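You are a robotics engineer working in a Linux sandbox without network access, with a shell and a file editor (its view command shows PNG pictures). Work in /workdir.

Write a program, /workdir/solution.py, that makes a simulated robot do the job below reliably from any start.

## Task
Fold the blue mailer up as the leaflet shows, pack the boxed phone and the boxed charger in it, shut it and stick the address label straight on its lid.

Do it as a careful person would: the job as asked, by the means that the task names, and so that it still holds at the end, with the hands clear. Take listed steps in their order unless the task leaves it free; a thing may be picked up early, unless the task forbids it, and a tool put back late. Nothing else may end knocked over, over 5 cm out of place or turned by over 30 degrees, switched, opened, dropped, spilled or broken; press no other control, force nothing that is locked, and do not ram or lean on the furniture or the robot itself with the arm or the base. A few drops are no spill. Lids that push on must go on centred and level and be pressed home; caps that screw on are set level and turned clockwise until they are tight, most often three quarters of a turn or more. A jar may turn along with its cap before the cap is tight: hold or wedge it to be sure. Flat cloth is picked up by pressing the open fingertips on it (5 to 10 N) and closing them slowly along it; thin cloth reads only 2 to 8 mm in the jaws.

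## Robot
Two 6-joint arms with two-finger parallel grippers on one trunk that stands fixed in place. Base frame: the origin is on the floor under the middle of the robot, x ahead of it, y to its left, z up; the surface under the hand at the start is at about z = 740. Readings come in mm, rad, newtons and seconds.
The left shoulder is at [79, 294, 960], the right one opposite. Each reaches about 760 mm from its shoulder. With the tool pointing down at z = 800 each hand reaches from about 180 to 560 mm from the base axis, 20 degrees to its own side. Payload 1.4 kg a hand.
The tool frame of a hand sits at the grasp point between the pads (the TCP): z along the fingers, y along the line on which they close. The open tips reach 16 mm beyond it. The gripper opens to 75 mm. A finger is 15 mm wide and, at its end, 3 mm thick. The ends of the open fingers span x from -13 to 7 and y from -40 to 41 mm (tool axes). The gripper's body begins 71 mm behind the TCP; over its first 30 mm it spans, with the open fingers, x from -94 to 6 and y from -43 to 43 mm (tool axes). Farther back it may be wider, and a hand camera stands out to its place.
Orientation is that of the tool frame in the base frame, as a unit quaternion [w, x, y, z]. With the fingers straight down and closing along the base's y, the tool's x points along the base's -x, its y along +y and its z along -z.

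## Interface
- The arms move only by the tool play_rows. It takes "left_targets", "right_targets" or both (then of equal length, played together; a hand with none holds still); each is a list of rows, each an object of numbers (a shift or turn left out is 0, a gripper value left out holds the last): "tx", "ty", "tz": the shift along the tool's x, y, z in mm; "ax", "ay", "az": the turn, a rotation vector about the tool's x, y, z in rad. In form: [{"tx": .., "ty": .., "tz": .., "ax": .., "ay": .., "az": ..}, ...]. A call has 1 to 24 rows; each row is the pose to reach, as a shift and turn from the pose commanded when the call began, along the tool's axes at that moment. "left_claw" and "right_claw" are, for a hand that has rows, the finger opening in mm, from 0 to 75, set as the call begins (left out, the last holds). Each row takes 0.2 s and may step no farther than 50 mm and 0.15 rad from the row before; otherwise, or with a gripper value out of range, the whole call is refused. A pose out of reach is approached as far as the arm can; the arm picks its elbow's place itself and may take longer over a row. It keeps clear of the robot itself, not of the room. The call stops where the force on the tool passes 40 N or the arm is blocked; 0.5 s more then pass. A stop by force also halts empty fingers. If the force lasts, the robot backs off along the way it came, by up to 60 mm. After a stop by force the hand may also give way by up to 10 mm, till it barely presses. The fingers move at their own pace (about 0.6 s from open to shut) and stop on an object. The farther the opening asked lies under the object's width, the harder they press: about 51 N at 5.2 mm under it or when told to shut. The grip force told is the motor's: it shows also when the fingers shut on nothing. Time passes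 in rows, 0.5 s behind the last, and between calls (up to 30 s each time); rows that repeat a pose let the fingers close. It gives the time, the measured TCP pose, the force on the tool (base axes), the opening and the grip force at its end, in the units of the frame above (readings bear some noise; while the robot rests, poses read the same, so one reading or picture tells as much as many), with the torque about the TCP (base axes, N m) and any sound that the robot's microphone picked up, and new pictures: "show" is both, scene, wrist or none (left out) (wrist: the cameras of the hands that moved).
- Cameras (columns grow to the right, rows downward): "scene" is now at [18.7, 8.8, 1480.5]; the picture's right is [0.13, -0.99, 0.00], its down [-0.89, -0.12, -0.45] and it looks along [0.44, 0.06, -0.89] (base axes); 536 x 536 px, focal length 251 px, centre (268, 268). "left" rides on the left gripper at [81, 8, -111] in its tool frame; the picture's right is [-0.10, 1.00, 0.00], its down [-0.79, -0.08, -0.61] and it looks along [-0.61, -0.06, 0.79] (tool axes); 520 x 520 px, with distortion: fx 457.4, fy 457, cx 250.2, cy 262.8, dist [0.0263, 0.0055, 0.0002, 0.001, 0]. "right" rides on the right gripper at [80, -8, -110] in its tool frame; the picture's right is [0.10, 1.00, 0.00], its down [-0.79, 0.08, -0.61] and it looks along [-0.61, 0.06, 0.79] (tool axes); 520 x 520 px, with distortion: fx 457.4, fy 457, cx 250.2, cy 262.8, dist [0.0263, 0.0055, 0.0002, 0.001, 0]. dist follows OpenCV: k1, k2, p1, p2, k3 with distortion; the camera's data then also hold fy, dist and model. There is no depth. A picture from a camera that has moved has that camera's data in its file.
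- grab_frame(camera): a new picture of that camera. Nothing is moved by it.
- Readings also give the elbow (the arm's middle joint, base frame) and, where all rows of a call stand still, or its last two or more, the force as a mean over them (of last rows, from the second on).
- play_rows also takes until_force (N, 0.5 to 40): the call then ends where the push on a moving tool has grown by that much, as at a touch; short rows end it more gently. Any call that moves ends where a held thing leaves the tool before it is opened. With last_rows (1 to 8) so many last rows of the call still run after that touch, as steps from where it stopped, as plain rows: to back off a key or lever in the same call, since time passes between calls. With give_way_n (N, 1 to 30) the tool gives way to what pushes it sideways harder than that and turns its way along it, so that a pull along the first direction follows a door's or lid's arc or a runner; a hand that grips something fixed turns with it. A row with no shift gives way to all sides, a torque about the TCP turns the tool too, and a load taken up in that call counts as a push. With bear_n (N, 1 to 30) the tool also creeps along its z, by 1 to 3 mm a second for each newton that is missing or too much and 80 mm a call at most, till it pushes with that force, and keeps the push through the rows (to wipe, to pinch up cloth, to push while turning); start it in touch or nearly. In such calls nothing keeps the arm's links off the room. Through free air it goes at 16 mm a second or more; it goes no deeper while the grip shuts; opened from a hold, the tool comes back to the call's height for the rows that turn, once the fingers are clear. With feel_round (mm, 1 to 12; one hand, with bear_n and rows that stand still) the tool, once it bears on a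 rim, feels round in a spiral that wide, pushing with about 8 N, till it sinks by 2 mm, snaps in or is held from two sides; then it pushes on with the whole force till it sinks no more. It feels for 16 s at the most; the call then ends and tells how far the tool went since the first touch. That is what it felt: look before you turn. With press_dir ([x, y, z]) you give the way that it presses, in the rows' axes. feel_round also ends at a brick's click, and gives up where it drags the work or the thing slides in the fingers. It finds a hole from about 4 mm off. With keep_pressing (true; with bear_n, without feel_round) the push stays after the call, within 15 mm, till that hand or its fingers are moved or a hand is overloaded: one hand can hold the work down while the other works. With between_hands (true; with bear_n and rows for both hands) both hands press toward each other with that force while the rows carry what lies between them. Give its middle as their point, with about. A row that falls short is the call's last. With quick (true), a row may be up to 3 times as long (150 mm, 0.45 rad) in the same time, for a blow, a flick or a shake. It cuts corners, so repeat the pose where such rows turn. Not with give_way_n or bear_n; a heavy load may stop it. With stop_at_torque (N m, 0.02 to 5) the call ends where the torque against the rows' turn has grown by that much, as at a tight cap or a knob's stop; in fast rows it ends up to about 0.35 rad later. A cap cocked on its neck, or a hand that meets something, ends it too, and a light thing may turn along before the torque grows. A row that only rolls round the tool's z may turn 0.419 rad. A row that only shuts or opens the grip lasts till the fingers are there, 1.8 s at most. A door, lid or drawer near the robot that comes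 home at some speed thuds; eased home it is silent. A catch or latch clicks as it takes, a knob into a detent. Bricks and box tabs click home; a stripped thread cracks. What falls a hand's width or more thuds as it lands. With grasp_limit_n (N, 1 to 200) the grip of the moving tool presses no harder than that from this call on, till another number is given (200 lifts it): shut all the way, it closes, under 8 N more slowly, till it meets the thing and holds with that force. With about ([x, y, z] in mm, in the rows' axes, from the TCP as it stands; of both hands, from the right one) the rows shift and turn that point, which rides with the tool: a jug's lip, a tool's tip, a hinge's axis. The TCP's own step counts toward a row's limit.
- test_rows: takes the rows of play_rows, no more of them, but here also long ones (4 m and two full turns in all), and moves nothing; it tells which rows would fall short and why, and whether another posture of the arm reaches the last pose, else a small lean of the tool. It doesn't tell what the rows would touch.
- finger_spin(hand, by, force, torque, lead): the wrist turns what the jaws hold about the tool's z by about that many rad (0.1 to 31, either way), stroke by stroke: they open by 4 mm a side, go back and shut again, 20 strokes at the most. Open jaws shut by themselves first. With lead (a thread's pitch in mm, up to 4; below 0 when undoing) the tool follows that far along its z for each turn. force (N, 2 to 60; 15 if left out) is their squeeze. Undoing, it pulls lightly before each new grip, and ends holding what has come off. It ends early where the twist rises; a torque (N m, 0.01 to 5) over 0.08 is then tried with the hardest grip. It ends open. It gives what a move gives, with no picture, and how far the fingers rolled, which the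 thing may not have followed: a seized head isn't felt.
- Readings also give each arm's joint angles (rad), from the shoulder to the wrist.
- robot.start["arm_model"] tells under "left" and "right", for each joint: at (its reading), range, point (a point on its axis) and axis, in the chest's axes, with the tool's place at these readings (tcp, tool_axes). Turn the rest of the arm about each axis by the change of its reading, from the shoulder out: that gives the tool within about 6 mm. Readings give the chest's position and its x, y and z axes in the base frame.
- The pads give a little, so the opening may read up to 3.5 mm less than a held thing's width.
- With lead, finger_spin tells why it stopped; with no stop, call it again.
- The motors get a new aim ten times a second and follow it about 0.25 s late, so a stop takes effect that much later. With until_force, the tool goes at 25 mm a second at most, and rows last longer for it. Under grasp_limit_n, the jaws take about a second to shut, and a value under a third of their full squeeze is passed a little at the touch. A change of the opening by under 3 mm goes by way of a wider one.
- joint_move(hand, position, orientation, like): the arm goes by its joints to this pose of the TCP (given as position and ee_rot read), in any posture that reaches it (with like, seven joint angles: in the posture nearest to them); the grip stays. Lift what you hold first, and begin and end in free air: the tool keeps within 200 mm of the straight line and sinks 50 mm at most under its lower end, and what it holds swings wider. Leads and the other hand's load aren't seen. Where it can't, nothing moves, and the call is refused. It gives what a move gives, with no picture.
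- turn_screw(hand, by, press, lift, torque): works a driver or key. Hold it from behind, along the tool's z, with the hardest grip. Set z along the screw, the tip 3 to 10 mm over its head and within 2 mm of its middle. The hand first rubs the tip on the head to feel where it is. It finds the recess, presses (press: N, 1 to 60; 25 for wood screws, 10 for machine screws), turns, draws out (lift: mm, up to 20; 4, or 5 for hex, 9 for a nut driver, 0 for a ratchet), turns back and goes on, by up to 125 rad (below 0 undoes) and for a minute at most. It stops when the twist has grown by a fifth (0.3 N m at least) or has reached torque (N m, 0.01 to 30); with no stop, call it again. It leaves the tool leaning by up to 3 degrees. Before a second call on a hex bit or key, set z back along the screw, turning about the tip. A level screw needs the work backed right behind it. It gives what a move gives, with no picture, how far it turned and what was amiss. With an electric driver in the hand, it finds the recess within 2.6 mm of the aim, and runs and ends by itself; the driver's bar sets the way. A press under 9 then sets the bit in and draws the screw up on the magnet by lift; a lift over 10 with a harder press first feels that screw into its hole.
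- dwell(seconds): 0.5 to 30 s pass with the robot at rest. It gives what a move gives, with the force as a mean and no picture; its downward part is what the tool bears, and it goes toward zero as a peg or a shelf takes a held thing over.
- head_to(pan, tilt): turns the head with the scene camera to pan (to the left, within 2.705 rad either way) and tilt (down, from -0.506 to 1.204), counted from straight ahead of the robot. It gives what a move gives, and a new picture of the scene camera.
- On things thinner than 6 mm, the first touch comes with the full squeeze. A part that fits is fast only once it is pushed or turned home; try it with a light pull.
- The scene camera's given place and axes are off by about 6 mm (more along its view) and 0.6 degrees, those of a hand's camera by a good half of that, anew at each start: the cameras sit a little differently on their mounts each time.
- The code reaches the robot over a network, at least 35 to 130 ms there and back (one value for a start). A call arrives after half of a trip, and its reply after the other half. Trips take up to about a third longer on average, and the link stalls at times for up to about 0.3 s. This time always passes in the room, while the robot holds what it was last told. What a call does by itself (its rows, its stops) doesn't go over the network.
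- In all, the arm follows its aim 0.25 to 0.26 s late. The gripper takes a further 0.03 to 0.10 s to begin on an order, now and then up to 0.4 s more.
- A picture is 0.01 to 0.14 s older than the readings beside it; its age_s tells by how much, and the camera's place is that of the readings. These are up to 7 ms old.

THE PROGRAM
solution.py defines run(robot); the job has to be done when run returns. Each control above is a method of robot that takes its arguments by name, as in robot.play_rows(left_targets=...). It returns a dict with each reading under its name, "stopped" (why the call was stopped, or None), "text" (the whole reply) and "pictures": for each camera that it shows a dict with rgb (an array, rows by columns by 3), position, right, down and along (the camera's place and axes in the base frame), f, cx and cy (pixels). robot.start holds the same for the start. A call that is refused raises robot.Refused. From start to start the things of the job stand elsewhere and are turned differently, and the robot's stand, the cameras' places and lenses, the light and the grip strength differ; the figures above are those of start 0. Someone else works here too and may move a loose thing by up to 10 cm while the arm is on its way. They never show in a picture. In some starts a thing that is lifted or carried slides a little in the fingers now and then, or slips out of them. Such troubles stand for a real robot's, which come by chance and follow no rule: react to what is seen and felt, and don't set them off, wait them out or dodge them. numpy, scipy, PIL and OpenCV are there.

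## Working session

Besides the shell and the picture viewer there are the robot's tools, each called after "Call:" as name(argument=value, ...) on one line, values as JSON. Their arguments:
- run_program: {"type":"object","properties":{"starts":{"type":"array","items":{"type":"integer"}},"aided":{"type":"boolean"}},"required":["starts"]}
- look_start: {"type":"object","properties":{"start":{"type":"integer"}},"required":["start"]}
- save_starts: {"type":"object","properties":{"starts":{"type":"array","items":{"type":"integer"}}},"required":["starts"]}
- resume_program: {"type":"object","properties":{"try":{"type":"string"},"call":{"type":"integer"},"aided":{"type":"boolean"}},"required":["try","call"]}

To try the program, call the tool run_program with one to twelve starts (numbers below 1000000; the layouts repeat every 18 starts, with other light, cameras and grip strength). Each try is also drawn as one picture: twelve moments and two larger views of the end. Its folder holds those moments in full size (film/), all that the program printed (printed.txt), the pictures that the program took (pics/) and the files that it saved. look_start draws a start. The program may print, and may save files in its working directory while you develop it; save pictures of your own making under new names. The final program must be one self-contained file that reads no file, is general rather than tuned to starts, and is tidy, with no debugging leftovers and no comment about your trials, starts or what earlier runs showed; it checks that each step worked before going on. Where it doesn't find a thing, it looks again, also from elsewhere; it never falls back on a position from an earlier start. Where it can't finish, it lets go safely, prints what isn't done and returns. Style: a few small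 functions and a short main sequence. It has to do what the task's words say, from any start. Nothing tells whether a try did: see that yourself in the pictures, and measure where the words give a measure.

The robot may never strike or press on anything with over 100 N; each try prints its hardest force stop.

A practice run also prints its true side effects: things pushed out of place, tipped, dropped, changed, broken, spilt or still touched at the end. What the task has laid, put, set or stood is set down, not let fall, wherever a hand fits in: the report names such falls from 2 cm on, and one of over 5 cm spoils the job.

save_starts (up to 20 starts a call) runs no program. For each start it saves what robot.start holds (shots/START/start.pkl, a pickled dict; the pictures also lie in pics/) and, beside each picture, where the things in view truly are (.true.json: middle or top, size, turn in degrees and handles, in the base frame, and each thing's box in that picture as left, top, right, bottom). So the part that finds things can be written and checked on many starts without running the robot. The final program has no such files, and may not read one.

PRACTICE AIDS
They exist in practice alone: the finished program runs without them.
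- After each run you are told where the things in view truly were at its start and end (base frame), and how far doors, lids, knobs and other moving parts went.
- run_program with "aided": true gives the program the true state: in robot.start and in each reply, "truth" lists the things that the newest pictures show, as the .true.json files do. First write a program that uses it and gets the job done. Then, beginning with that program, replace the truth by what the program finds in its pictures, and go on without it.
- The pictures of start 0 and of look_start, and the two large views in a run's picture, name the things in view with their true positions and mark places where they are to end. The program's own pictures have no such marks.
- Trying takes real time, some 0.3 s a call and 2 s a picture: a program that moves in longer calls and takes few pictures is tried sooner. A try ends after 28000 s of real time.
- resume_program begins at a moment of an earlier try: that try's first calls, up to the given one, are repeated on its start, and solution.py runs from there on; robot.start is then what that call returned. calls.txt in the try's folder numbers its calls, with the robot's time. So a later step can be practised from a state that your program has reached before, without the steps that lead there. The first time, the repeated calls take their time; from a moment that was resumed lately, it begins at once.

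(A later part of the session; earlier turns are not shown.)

```bash
cd /workdir/dev; cat exp.py st.py
```

```text
import pickle, cv2, os
from ctl import *
from box import *
import geo
np.set_printoptions(precision=1,suppress=True,linewidth=220)
AB={'front wall':'F','back wall':'B','lid':'Lid','tuck flap':'Tk','left front ear':'lfe','right front ear':'rfe','left back ear':'lbe','right back ear':'rbe','left outer wall':'lo','left wall top':'lt','left inner wall':'li','right outer wall':'ro','right wall top':'rt','right inner wall':'ri','left lid wing':'lw','right lid wing':'rw'}
KEY={'front wall':'front','back wall':'back','lid':'lid','tuck flap':'tuck',**{f'{h} {a}':(b,s) for h,s in SIDE.items() for a,b in (('front ear','front ear'),('back ear','back ear'),('outer wall','outer'),('wall top','top'),('inner wall','inner'),('lid wing','wing'))}}
class Spy:
    def __init__(s,robot,n=0): s.r=robot; s.n=n; s.start=robot.start; s.Refused=robot.Refused; s.pics=[]; s.last=robot.start; s.tag=''; s.rec=[]
    def __getattr__(s,name):
        def f(**kw):
            r=getattr(s.r,name)(**kw); s.n+=1
            extra=[l for l in r['text'].split('\n') if not l.startswith(('left_','right_','chest','head','clock','taken','stops so')) and 'joints allow' not in l]
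            if extra: print('   !',s.n,extra)
            for c,p in (r.get('pictures') or {}).items():
                s.pics.append((s.n,c,s.tag,p))
            s.last=r
            return r
        return f
def truth(r): return {t['name']:t for t in r.get('truth',[])}
def angles(r):
    T=truth(r); o=' '.join(f"{a}={T['blue mailer '+n]['now']:.0f}" for n,a in AB.items() if 'blue mailer '+n in T and abs(T['blue mailer '+n]['now'])>.5)
    if 'blue mailer' in T: m=T['blue mailer']; o=f"M{[int(v) for v in m['centre']]} {m['yaw']+90:.0f} t{m['tilt']:.0f} "+o
    return o
class X(Rig):
    def play(s,aims,**o):
        q0={h:a.q for h,a in s.arms.items()}; a0={h:ik(h,a.aim) for h,a in s.arms.items()}
        Rig.play(s,aims,**o)
        with open('servo.pkl','ab') as f:
            for h in aims:
                a=s.arms[h]; pickle.dump(dict(h=h,n=s.robot.n,q0=q0[h],path=[a0[h]]+[ik(h,T) for T in aims[h]],q=a.q,way=a.way,wrench=a.wrench,goal=a.goal_q,F=s.reply[h+'_contact_force'],tq=s.reply[h+'_ft_torque']),f)
    def setup(s,start):
        E,s.M=pickle.load(open('/workdir/dev/cal.pkl','rb'))[start]
        for h,a in s.arms.items(): a.err=E[h]; a.goal=a.pose
    def rep(s,tag,hands=('left','right')):
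        o=f'{s.robot.n:3d} {tag:10s}'
        for h in hands:
            a=s.arms[h]; p=apply(inv(s.M)@a.pose,[0,0,16]); g=apply(inv(s.M)@a.goal,[0,0,16])
            o+=f' {h[0]} {p} e{p-g} f{s.M[:3,:3].T@a.push()} w{a.width:.0f} r{np.linalg.norm(s.reply[h+"_contact_force"]):.0f}'
        print(o,'|',angles(s.robot.last),s.check())
    def check(s):
        A=s.known(); L,R=[s.arms[h] for h in SIDE]; d=geo.dist(geo.parts('left',L.pose,L.width),geo.parts('right',R.pose,R.width))[0]
        o=[f'{d[1]}~{d[2]}:{d[0]:.0f}'] if d[0]<20 else []
        return ' '.join(o+[t for h in SIDE for t in geo.touching(h,s.arms[h].pose,s.arms[h].width,s.M,A)])
    def known(s):
        s.A=getattr(s,'A',{})
        for n,t in truth(s.robot.last).items():
            if 'now' in t and n[12:] in KEY: s.A[KEY[n[12:]]]=t['now']
        return s.A
    def go(s,left=None,right=None,fl=None,fr=None,cl=None,cr=None,tag=None,**kw):
        """poses: T, (T,f) or lists of these, in the mailer frame; fl/fr ramp over plain T's"""
        P={}
        for h,T,f in (('left',left,fl),('right',right,fr)):
            if T is None: continue
            T=T if isinstance(T,list) else [T]; six=lambda f:np.resize(np.r_[(np.array(f,float).reshape(-1,3)@s.M[:3,:3].T).ravel(),0,0,0],6)
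            f0=s.arms[h].wrench; f1=six(f if f is not None else [0,0,0])
            P[h]=[(s.M@t[0],six(t[1])) if isinstance(t,tuple) else (s.M@t,f1) for i,t in enumerate(T)]
            m=min(margin(h,t[0]) for t in P[h])
            if m<.05: print('MARGIN',tag,h,m)
        s.robot.tag=tag or ''
        s.move(P,claw={h:c for h,c in (('left',cl),('right',cr)) if c is not None},**kw)
        if tag: s.rep(tag,list(P))
    def two(s,sd,a=None,b=None,ca=None,cb=None,**kw):
        """a: poses of the hand on side sd, written as for the left; b: the other hand"""
        if sd>0: s.go(left=a,right=b,cl=ca,cr=cb,**kw)
        else: s.go(right=mirror(a),left=mirror(b),cr=ca,cl=cb,**kw)
    def snap(s,*cams,tag=''):
        s.robot.tag=tag
        for c in cams:
            r=s.robot.grab_frame(camera=c); print('    snap',s.robot.n,c,tag,angles(r))
    def keep(s,name):
        rob=s.robot; s.robot=None; s.n=rob.n; rep=s.reply; s.reply=None
        pickle.dump(s,open(f'state_{name}.pkl','wb')); s.robot=rob; s.reply=rep; print('KEEP',name,rob.n)
    @staticmethod
    def load(robot,path):
        s=pickle.load(open('/workdir/runs/'+path,'rb')); s.robot=Spy(robot,s.n); s.reply=robot.start; return s
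    def sheet(s,cols=4,size=390):
        ims=[]
        for n,c,tag,p in s.robot.pics:
            im=p['rgb'][:,:,::-1]
            if c=='scene':
                from vis0 import project,cam_frame
                u=project(p,cam_frame(p),s.M[:3,3]+[20,0,30]).astype(int); im=im[max(0,u[1]-90):u[1]+90,max(0,u[0]-90):u[0]+90]
            else: im=im[::-1,::-1]
            im=cv2.resize((255*(im/255.)**.7).astype(np.uint8),(size,size),interpolation=cv2.INTER_CUBIC if c=='scene' else cv2.INTER_AREA)
            cv2.putText(im,f'{n} {c} {tag}',(4,18),0,.6,(0,255,255),2); ims.append(im)
        while len(ims)%cols: ims.append(ims[0]*0)
        for k in range(0,len(ims),cols*3):
            part=ims[k:k+cols*3]
            cv2.imwrite(f'/workdir/v/s{k//(cols*3)}.png',np.vstack([np.hstack(part[i:i+cols]) for i in range(0,len(part),cols)]))

import sys
sys.stdout=open('log.txt','w',buffering=1)
def tip(x,h): return apply(inv(x.M)@x.arms[h].pose,[0,0,16])
def frc(x,h): return x.M[:3,:3].T@x.arms[h].push()
def one(x,h,T,f=None,c=None,**kw): x.go(**{h:T,'f'+h[0]:f,'c'+h[0]:c},**kw)
def catch(x,h,edge,inward,R,N=4):
    """tip on the table, against the edge; returns the tip's place"""
    edge,inward=np.array(edge,float),np.array(inward,float); Z=np.array([0,0,1.])
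    one(x,h,at(edge-10*inward+10*Z,R),step=15,settle=1)
    one(x,h,at(edge-9*inward+1*Z,R),[0,0,-1.5],step=3,tag='down')
    z0=tip(x,h)[2]
    one(x,h,at(edge-2*inward+z0*Z,R),2*inward-1*Z,step=3,tag='in')
    one(x,h,at(edge-2*inward+z0*Z,R),N*inward-2.*Z,step=3,tag='in')
    return tip(x,h)
def arc(hinge,out,a,r,off=0.):
    """point at angle a (deg) round a hinge, r along the panel, off on its outer side"""
    a=np.radians(a); out=np.array(out,float); Z=np.array([0,0,1.])
    return np.array(hinge,float)+r*(np.cos(a)*out+np.sin(a)*Z)+off*(np.sin(a)*out-np.cos(a)*Z)

def wr(*pairs):
    """wrench about the tip centre from (offset, force) pairs"""
    return np.r_[sum(np.array(f,float) for o,f in pairs),sum(np.cross(o,f) for o,f in pairs)]
Z=np.array([0,0,1.])
def unit(a): return np.array([np.cos(np.radians(a)),np.sin(np.radians(a)),0])
def turn(axis,a): return Rot.from_rotvec(np.array(axis,float)*np.radians(a)).as_matrix()
def side(R,d):
    """+1 if the +y finger lies toward d"""
    return np.sign(R[:,1]@d)
def pin(x,h,p,R,f=(0,0,-17),c=0,finger=0,high=60):
    p=np.array(p,float)
    one(x,h,at(p+high*Z,R,finger),c=c)
    one(x,h,at(p+8*Z,R,finger),step=15,settle=1)
    one(x,h,at(p-2*Z,R,finger),step=4)
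    one(x,h,at(p,R,finger),f,tag='pin')
def unpin(x,h,*path,**kw):
    g=inv(x.M)@x.arms[h].goal
    one(x,h,g); one(x,h,[frame(p=12*Z)@g,*path],**kw)
def pry(x,h,edge,out,yaw,top=32,N=17,L=8,sq=20):
    out=np.array(out,float); axis=np.cross(out,Z); p=np.array(edge,float)-70.5*out+3*Z
    R=lambda a:turn(axis,a)@lean(yaw); sg=side(R(0),-out)
    def F(a,l):
        j=R(a)[:,1]*sg*34
        return wr((j,[0,0,-N-l]),(-j,turn(axis,a)@[0,0,l]))
    pin(x,h,p,R(-3.5),F(0,-6),75,sg*37.5)
    one(x,h,at(p,R(-3.5),sg*34),F(0,-6),0,grasp_limit_n=sq,hold=6,tag='close')
    w=x.arms[h].width; p[:2]=apply(inv(x.M)@x.arms[h].pose,[0,sg*w/2,16])[:2]
    one(x,h,[at(p,R(a),sg*w/2) for a in (3,12)],F(12,L),step=6,tag='crack')
    w=x.arms[h].width; p[:2]=apply(inv(x.M)@x.arms[h].pose,[0,sg*w/2,16])[:2]
    one(x,h,at(p,R(top),sg*w/2),F(top,L*.8),step=6,tag='pried')
    one(x,h,at(p,R(top),sg*w/2),None,75)
    one(x,h,[at(p+12*Z+6*out,R(top),sg*37),at(p+70*Z,R(10),sg*37)],tag='off',grasp_limit_n=200)
def tilt(yaw,ax,ay): return rx(np.radians(-ay))@ry(np.radians(ax))@lean(yaw)
def locate(x):
    """update the mailer frame from truth (rounded to 1 mm / 1 deg; the yaw from the hinge points)"""
    r=x.robot.grab_frame(camera='scene'); T=truth(r); x.known(); m=T['blue mailer']
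    P,Q=[(0,0)],[m['centre'][:2]]
    for n,p in (('front wall',(-51.6,0)),('back wall',(51.6,0)),('left outer wall',(0,93.2)),('right outer wall',(0,-93.2))):
        if 'blue mailer '+n in T: P.append(p); Q.append(T['blue mailer '+n]['pivot'][:2])
    P,Q=np.array(P,float),np.array(Q,float); a=np.radians(m['yaw']+90)
    H=(P-P.mean(0)).T@(Q-Q.mean(0))
    if len(P)>3: a=np.arctan2(H[0,1]-H[1,0],H[0,0]+H[1,1])
    x.M=frame(rz(a),[*(Q.mean(0)-rz(a)[:2,:2]@P.mean(0)),740]); print('    located',x.robot.n,x.M[:2,3],round(np.degrees(a),1),angles(r))
def park(x,*hands):
    for h in hands:
        g=inv(x.M)@x.arms[h].goal; up=frame(p=max(0,110-g[2,3])*Z)@g
        one(x,h,[up,inv(x.M)@at([330,x.M[1,3]+SIDE[h]*270,890],lean(0,0,10))],step=40)
def drag(x,h,to,yaw=0):
    R=lean(90*-SIDE[h]); pin(x,h,[-10,0,3],R,(0,0,-16),75); M=frame(rz(np.radians(yaw)),[*to,740]); D=inv(x.M)@M
    f=D[:3,3]/(np.linalg.norm(D[:3,3])+3)*5.5
    one(x,h,D@at([-10,0,3],R),f+[0,0,-16],step=8,tag='drag'); unpin(x,h)

FLIP=np.diag([1.,-1,1,1])
def mirror(w):
    if w is None: return None
    if isinstance(w,list): return [mirror(t) for t in w]
    if isinstance(w,tuple): return (FLIP@w[0]@FLIP,np.resize(np.r_[w[1],0,0,0],6)*[1,-1,1,-1,1,-1])
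    return FLIP@w@FLIP
HAND={1:'left',-1:'right'}
def here(x,sd,other=False):
    """the goal of the hand on side sd (or of the other), in the left convention"""
    g=inv(x.M)@x.arms[HAND[-sd if other else sd]].goal
    return g if sd>0 else mirror(g)
def up(T,z): return frame(p=z*Z)@T
def pin2(x,sd,p,R,N=18,high=70,other=True,c=0):
    p=np.array(p,float); k='b' if other else 'a'; go=lambda w,**kw:x.two(sd,**{k:w},**kw)
    g=here(x,sd,other)
    go([up(g,max(0,high+30-g[2,3])),at(p+high*Z,R)],**{'c'+k:c},step=35)
    go(at(p+8*Z,R),step=15,settle=1)
    go([(at(p-1*Z,R),[0,0,0]),(at(p,R),[0,0,-N])],step=4,tag='pin')
def pry2(x,sd,edge,out,yaw,span=59,gape=75,top=32,N=19,O=7,L=8,sq=20,st=0,show='none'):
    out=np.array(out,float); axis=np.cross(out,Z); p=np.array(edge,float)-(gape-4.5)*out+3*Z; h=HAND[sd]
    go=lambda w,c=None,**kw:x.two(sd,w,ca=c,show=show if kw.get('tag') else 'none',**kw)
    R=lambda a:turn(axis,a)@lean(yaw)@ry(np.radians(st)); sg=side(R(0),-out)
    def F(a,l,n=N):
        j=R(a)[:,1]*sg*(span/2+2)
        return wr((j,[0,0,-n-l]),(-j,turn(axis,a)@[0,0,l]))
    def inner():
        T=inv(x.M)@x.arms[h].pose; T=T if sd>0 else mirror(T); w=x.arms[h].width
        return np.r_[apply(T,[0,sg*w/2,16])[:2],3],sg*w/2
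    g=here(x,sd); T=at(p,R(-3.5),sg*gape/2)
    go([up(g,max(0,100-g[2,3])),up(T,60)],gape,step=35)
    go(up(T,7),step=15,settle=1)
    go([(up(T,-2),[0,0,0]),(T,F(0,-O))],step=4)
    go((at(np.array(edge)-span*out+3*Z,R(-3.5),sg*span/2),F(0,-O)),span-16,grasp_limit_n=sq,hold=7,tag='close')
    p,f=inner()
    go([(at(p,R(1),f),F(0,1,N-2)),(at(p,R(14),f),F(14,L,N-4))],step=4,tag='crack')
    p,f=inner()
    if x.arms[h].width<span-10:
        go(at(p,R(14),f),gape,hold=1); go([at(p+5*Z,R(24),sg*35),at(p+70*Z,R(0),sg*37)]); return False
    go((at(p,R(top),f),F(top,L*.8,N-6)),step=6,tag='pried')
    go(at(p,R(top),f),75)
    go([at(p+12*Z+6*out,R(top),sg*37),at(p+70*Z,R(min(top,20)),sg*37)],tag='off',grasp_limit_n=200)
    return True
from exp import *
X_=np.array([1.,0,0]); Y_=np.array([0,1.,0]); O3=np.zeros(3)
class H:
    """one hand, seen in the left convention for side sd; other=True: the far hand"""
    def __init__(s,x,sd,other=False): s.x,s.sd,s.other=x,sd,other; s.name=HAND[-sd if other else sd]
    @property
    def arm(s): return s.x.arms[s.name]
    def conv(s,T): T=inv(s.x.M)@T; return T if s.sd>0 else mirror(T)
    @property
    def pose(s): return s.conv(s.arm.pose)
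    @property
    def goal(s): return s.conv(s.arm.goal)
    @property
    def tip(s): return apply(s.pose,[0,0,16])
    def go(s,w,c=None,**kw):
        s.x.two(s.sd,**({'b':w,'cb':c} if s.other else {'a':w,'ca':c}),**kw)
    def over(s,T,c=None,high=70,z=100):
        g=s.goal; s.go([up(g,max(0,z-g[2,3])),up(T,high)],c,step=35)
    def land(s,T,F,tol=1.5,tries=3,tag='land'):
        F=np.array(F,float); off=O3
        s.go(up(T,25),step=20); 
        for k in range(tries):
            A=frame(p=off)@T
            s.go(up(A,5),step=7,settle=1)
            s.go([(up(A,-1),F*0),(up(A,-1),F*.15),(up(A,-1),F*.15),(A,F*.4),(A,F)],step=3)
            e=(s.tip-apply(T,[0,0,16]))*[1,1,0]
            if np.linalg.norm(e)<tol or k==tries-1: break
            print('    land miss',e); s.go([A,up(A,12)],step=6)
        s.x.rep(tag,[s.name])
    def lift(s,*path,**kw): g=s.goal; s.go([g,up(g,12),*path],**kw)
    def park(s):
        g=s.goal; P=s.conv(at([330,s.x.M[1,3]+SIDE[s.name]*270,890],lean(0,0,10)))
        s.go([up(g,max(0,110-g[2,3])),P],step=40)
def pry3(h,edge,out,yaw,span=59,gape=75,top=32,N=19,O=7,L=8,sq=20,st=0):
    out=np.array(out,float); axis=np.cross(out,Z); p=np.array(edge,float)-(gape-4.5)*out+3*Z; go=h.go
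    R=lambda a:turn(axis,a)@lean(yaw)@ry(np.radians(st)); sg=side(R(0),-out)
    def F(a,l,n=N):
        j=R(a)[:,1]*sg*(span/2+2)
        return wr((j,[0,0,-n-l]),(-j,turn(axis,a)@[0,0,l]))
    def inner():
        w=h.arm.width; return np.r_[apply(h.pose,[0,sg*w/2,16])[:2],3],sg*w/2
    T=at(p,R(-3.5),sg*gape/2)
    h.over(T,gape); h.land(T,F(0,-O),tol=2)
    go((at(np.array(edge)-span*out+3*Z,R(-3.5),sg*span/2),F(0,-O)),span-16,grasp_limit_n=sq,hold=7,tag='close')
    p,f=inner()
    go([(at(p,R(1),f),F(0,1,N-2)),(at(p,R(14),f),F(14,L,N-4))],step=4,tag='crack')
    p,f=inner()
    if h.arm.width<span-10:
        go(at(p,R(14),f),gape,hold=1); go([at(p+5*Z,R(24),sg*35),at(p+70*Z,R(0),sg*37)]); return False
    go((at(p,R(top),f),F(top,L*.8,N-6)),step=6,tag='pried')
    go(at(p+2*Z,R(top),f)); go([at(p+8*Z,R(top),sg*35),at(p+70*Z,R(min(top,20)),sg*35)],70,step=12,tag='off',grasp_limit_n=200)
    return True
def table(keys,a,*rows): return [np.interp(a,keys,r) for r in rows]
BT=np.array([[12,178,54,20,0,-20,45,.1,0,.2],[28,178,46,20,0,-18,58,.8,0,.7],[45,178,44,15,0,-8,58,1,0,.5],[65,178,46,10,0,0,52,1,0,.2],[88,170,45,7,10,5,42,1,.5,0],
    [105,145,30,6,55,14,28,1,1,0],[120,90,20,5,70,18,20,1,1.5,0],[135,58,20,5,70,12,15,1,1.5,0],[150,50,20,4,70,5,10,1,1,0],[176,50,20,3,70,0,10,1,0,0]])
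def BW(a,f=1.):
    r,y,off,yaw,ax,ay,g,along,fy=table(BT[:,0],a,*BT[:,1:].T)
    return (at(arc([51.6,y,1.5],X_,a,r,off),tilt(yaw,ax,ay)),f*(arc(O3,X_,a,-along,-400/r*g)-Y_*fy))
def back_sweep(x,sd):
    w,h=H(x,sd),H(x,sd,True)
    R=lambda a:tilt(90,0,-15)@rx(0) if a==0 else ry(np.radians(a))@tilt(90,0,-15); g=side(R(0),X_)*37.5; j=37*X_
    T=at([-99,0,3],R(-14),-g); h.over(T,75); h.go(up(T,25),settle=1); h.go([T,(T,wr((-j,[0,0,-7])))],step=5,tag='rock')
    out=at(arc([51.6,105,1.5],X_,12,180,28),tilt(0,-25,30))
    w.over(out,0); w.go(out,settle=1); w.go(BW(12,0),step=12,tag='under')
    T=at([-25,0,3],R(6),g); h.go([(at([-99,0,3],R(-4),-g),wr((-j,[0,0,-7]),(j,[0,0,-2]))),(T,wr((j,[0,0,-22])))],step=3,tag='pin'); locate(x)
    w.go([BW(a) for a in (28,45)],step=12,tag='B45')
    w.go([BW(a) for a in (65,88)],step=12,tag='B88',show='scene')
    w.go([BW(65,.4),BW(45,0),BW(35,0)],step=15,tag='rest')
    T=at([0,-205,3],tilt(90,0,-30)); h.lift(frame(p=[-20,-20,50])@h.goal,frame(p=[-90,0,80])@T,up(T,70),step=30); locate(x); h.go(up(T,60),70); h.land(T,wr((12*X_,[0,0,-22])),tol=3); x.keep('stage2')
def beside(b):
    T=frame(p=[0,62,0])@BW(b)[0]; return T
def back_sweep2(x,sd,b0):
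    w,h=H(x,sd),H(x,sd,True)
    A=beside(b0-6); w.over(frame(p=[-40,20,20])@A,0,high=70,z=130); w.go([up(A,40),A],step=20); w.go(BW(b0-6,0),step=15,tag='under')
    w.go([BW(a) for a in (45,65,88) if a>b0],step=12,tag='B88'); w.go([BW(105),BW(115)],step=12,tag='B115',show='scene')
    w.go([BW(120,.7),(BW(135)[0],[-1.5,0,-2.5])],step=7,tag='B135')
    for F in ([-3,0,-7],[-5,0,-14],[-5.5,0,-19]):
        w.go((at(w.tip,w.goal[:3,:3]),F),step=7,tag='press')
    x.snap('scene'); w.go(w.pose,tag='unload')
    w.go([BW(135,0),BW(120,0),BW(105,0),BW(88,0),frame(p=[25,0,0])@BW(88,0)[0],frame(p=[25,60,0])@BW(88,0)[0],at([30,170,190],tilt(-50,-15,25))],step=20,tag='back'); w.park()
    h.lift(up(h.goal,70)); h.park(); locate(x)
def carry(x,h,p,R,to,yaw=0,N=9,w=60):
    T=at(p,R); h.over(T,w); h.go(up(T,8),step=12,settle=1); h.go([up(T,-1),(T,[0,0,-N])],step=4)
    D=h.conv(frame(rz(np.radians(yaw)),[*to,740])); d=apply(D,p)-p; f=d/(np.linalg.norm(d)+3)*.4*N-N*Z; G=D@T
    h.go([(blend(T,G,.1),f),(G,f)],step=10,tag='carry'); e=(apply(G,[0,0,16])-h.tip)*[1,1,0]
    h.go((frame(p=e)@G,f),step=4,tag='carry'); h.go([h.pose,up(h.pose,15)])
FT=np.array([[10,-115,20,3,-75,-28,10,5,-.5],[20,-112,20,13,-75,-28,10,5.3,1],[40,-101.5,22,32,-75,-30,14,4.6,.3],[60,-85,28,45,-65,-30,20,3.5,-.3],[75,-71,35,48,-50,-30,25,3,-.7],[90,-56,42,47,-35,-30,30,2.5,-1],[115,-35,52,45,-10,-30,36,2,-2],[135,-18,60,38,5,-28,38,1,-3]])
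def FW(a,f=1.):
    x,y,z,yaw,ax,ay,fx,fz=table(FT[:,0],a,*FT[:,1:].T)
    return (at([x,y,z],tilt(yaw,ax,ay)),f*np.array([fx,0,fz]))
def front_sweep(x,sd):
    w,h=H(x,sd),H(x,sd,True)
    T=at([22,-14,3],tilt(100,-6,-24)); h.over(frame(p=[-40,0,0])@T,0); h.go([frame(p=[-25,0,25])@T,up(T,8)],step=12,settle=1); h.go([up(T,-1),(T,[0,0,-20])],step=4,tag='pin')
    A=frame(p=[-10,0,2])@FW(10)[0]; w.over(frame(p=[0,30,0])@A,0,high=50); w.go(A,step=15,settle=1)
    def both(A,**kw): x.two(sd,A,[(T,[-.7*a[1][0],0,-20]) for a in A],**kw)
    both([FW(10,.2),FW(10)],step=4,tag='F10'); both([FW(20)],step=3,tag='F20'); both([FW(40)],step=4,tag='F40')
    both([FW(60)],step=5,tag='F60'); both([FW(75),FW(90)],step=7,tag='F90')
    both([FW(115),FW(135)],step=7,tag='F135')
    for F in ([3,0,-7],[5,0,-14],[5.5,0,-17]):
        w.go((at(w.tip,w.goal[:3,:3]),F),step=7,tag='press')
    w.go([w.pose,FW(115,0),FW(90,0),frame(p=[-25,0,0])@FW(90)[0]],step=12,tag='back'); w.park()
    h.lift(frame(p=[-15,-20,80])@T); h.park(); locate(x)

def back_ear_path(wall=86,top=158,z=13):
    P=[]
    for e in (-32,-15,10,35,60,85,110,130,145,top):
        a=np.radians(e); d=np.array([-np.sin(a),np.cos(a),0]); n=np.array([-np.cos(a),-np.sin(a),0])
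        yaw,ax,ay=table([10,45,90,125,155],e,[10,5,15,38,35],[12,5,-15,-25,-31],[44,46,44,42,44]); f=np.interp(e,[-15,10,60,165],[0,1.5,1.5,1.2])
        P.append((at(np.array([52.5,90,z])+32*d-7*n,tilt(yaw,ax,ay)),f*n))
    return P
def back_ear(x,sd):
    w=H(x,sd); P=back_ear_path(); A=P[0][0]
    w.go([up(w.goal,max(0,70-w.goal[2,3])),frame(p=[-20,55,70])@A,frame(p=[0,35,12])@A],0,step=30); w.go(A,step=12,settle=1)
    w.go(P[1:6],step=8,tag='e85'); w.go(P[6:],step=6,tag='e158',show='both')
    G=P[-1][0]; w.go([G,frame(p=[-25,-3,8])@G,frame(p=[-45,20,40])@G,frame(p=[-45,70,80])@G],step=20,tag='off')
def front_ear_path(gape=62):
    P=[]
    for a,b,ay,fx,fy in ((-82,124,25,0,0),(-60,126,25,1,0),(-38,122,25,1.5,-.5),(-25,112,28,1,-1.2),(-21,97,32,0,-1.5),(-22,80,32,0,-1.2),(-23,64,32,0,-.5)):
        R=tilt(-90,0,ay); P.append((at([a,b,23],R,side(R,X_)*gape/2),np.array([fx,fy,0])))
    return P
def front_ear(x,sd):
    w=H(x,sd); P=front_ear_path(); A=P[0][0]
    w.over(frame(p=[0,25,0])@A,62,high=65,z=90); w.go(A,step=15,settle=1)
    w.go(P[1:5],step=8,tag='e90'); w.go(P[5:],step=6,tag='e130')
    G=at([-50,64,23],tilt(-90,0,32)); w.go(G,0,step=4,hold=5,grasp_limit_n=25,tag='squeeze',show='both')
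    G=frame(p=[14,0,0])@G; w.go(G,44,hold=2,grasp_limit_n=200); w.go([up(G,60),frame(p=[0,90,80])@G],step=20,tag='off',show='scene')
def hold(h,p=(0,-45,3),R=tilt(90,-3,-20),N=20,w=0):
    T=at(p,R); h.over(frame(p=[-15,0,0])@T,w,high=80); h.go(up(T,8),step=12,settle=1); h.go([up(T,-1),(T,[0,0,-N])],step=4,tag='pin')
def unhold(h): g=h.goal; h.lift(frame(p=[-12,-20,80])@g); h.park()
def nudge(x,sd):
    w=H(x,sd); R=tilt(-60,-20,25); P=lambda a,y,z:at([a,y,z],R)
    w.go([P(0,170,190),P(130,130,200),P(135,55,195)],0,step=30); w.go([P(46,55,190)],step=15,tag='nudge'); w.go([P(90,55,195),P(90,130,205),P(0,170,190)],step=25,tag='nudged',show='scene')

def corner(p,R,f=0.): return at(np.array(p,float)-6*R[:,0],R,f)
def fork(x,w,a0,y=10,r0=10,t0=-3,st=30,sq=25,top=36):
    hinge=np.array([-51.6,y,1.5]); R=lambda t:turn(Y_,t)@tilt(-90,0,st); sg=side(R(0),X_); M=np.array([0,0,0,0,200.,0])
    inner=arc(hinge,-X_,a0,r0,-1.5); E=arc(hinge,-X_,a0,63,1.5); w0=inner[0]-E[0]+8
    T=corner(inner,R(t0),sg*w0/2); w.over(T,w0); w.go(up(T,8),step=12,settle=1); w.go([up(T,-1),(T,[0,0,-5])],step=4,tag='land')
    d=E[2]-2-(inner[2]+w0*np.sin(np.radians(t0)))
    def P(a):
        e=arc(hinge,-X_,a,63,1.5); t=t0*(90-a)/(90-a0); b=np.radians(a-t); gap=min(w0-8,(d*np.cos(b)+3)/np.sin(b))
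        return (corner(e-turn(Y_,t)@Z*d,R(t),-sg*gap/2),M+[0,0,-5,0,0,0])
    w.go((P(a0)[0],[0,0,-6]),0,grasp_limit_n=sq,hold=5,tag='close')
    w.go([P(a) for a in (35,45)],step=5,tag='F45'); w.go([P(a) for a in (60,75,90)],step=6,tag='F90')
    r=63-d; Q=lambda t:(corner(arc(hinge,-X_,90+t,r),R(t)),M+[0,0,-6,0,0,0])
    w.go([Q(t) for t in (10,20,top)],0,grasp_limit_n=50,step=8,tag='turn')
    return r,R,sg
def overfold(x,w,r,R,sg,top=36):
    p=w.tip; w.go((at(p,R(top-8),-sg*12),[4,0,-4.5]),25,step=6,hold=2,tag='open')
    p=apply(w.pose,[0,-sg*12,16]); w.go((at(p,R(5),-sg*12),[4,0,-6]),step=8,tag='upright')
    for F in ([5,0,-9],[6,0,-14],[6.5,0,-18]):
        w.go((at(w.tip,w.goal[:3,:3]),F),step=7,tag='press')
    g=w.pose; w.go([g,frame(p=[-14,0,14])@g,frame(p=[-38,0,24])@g,frame(p=[-62,0,28])@g,frame(p=[-58,0,90])@g],step=12,tag='back',grasp_limit_n=200)
```

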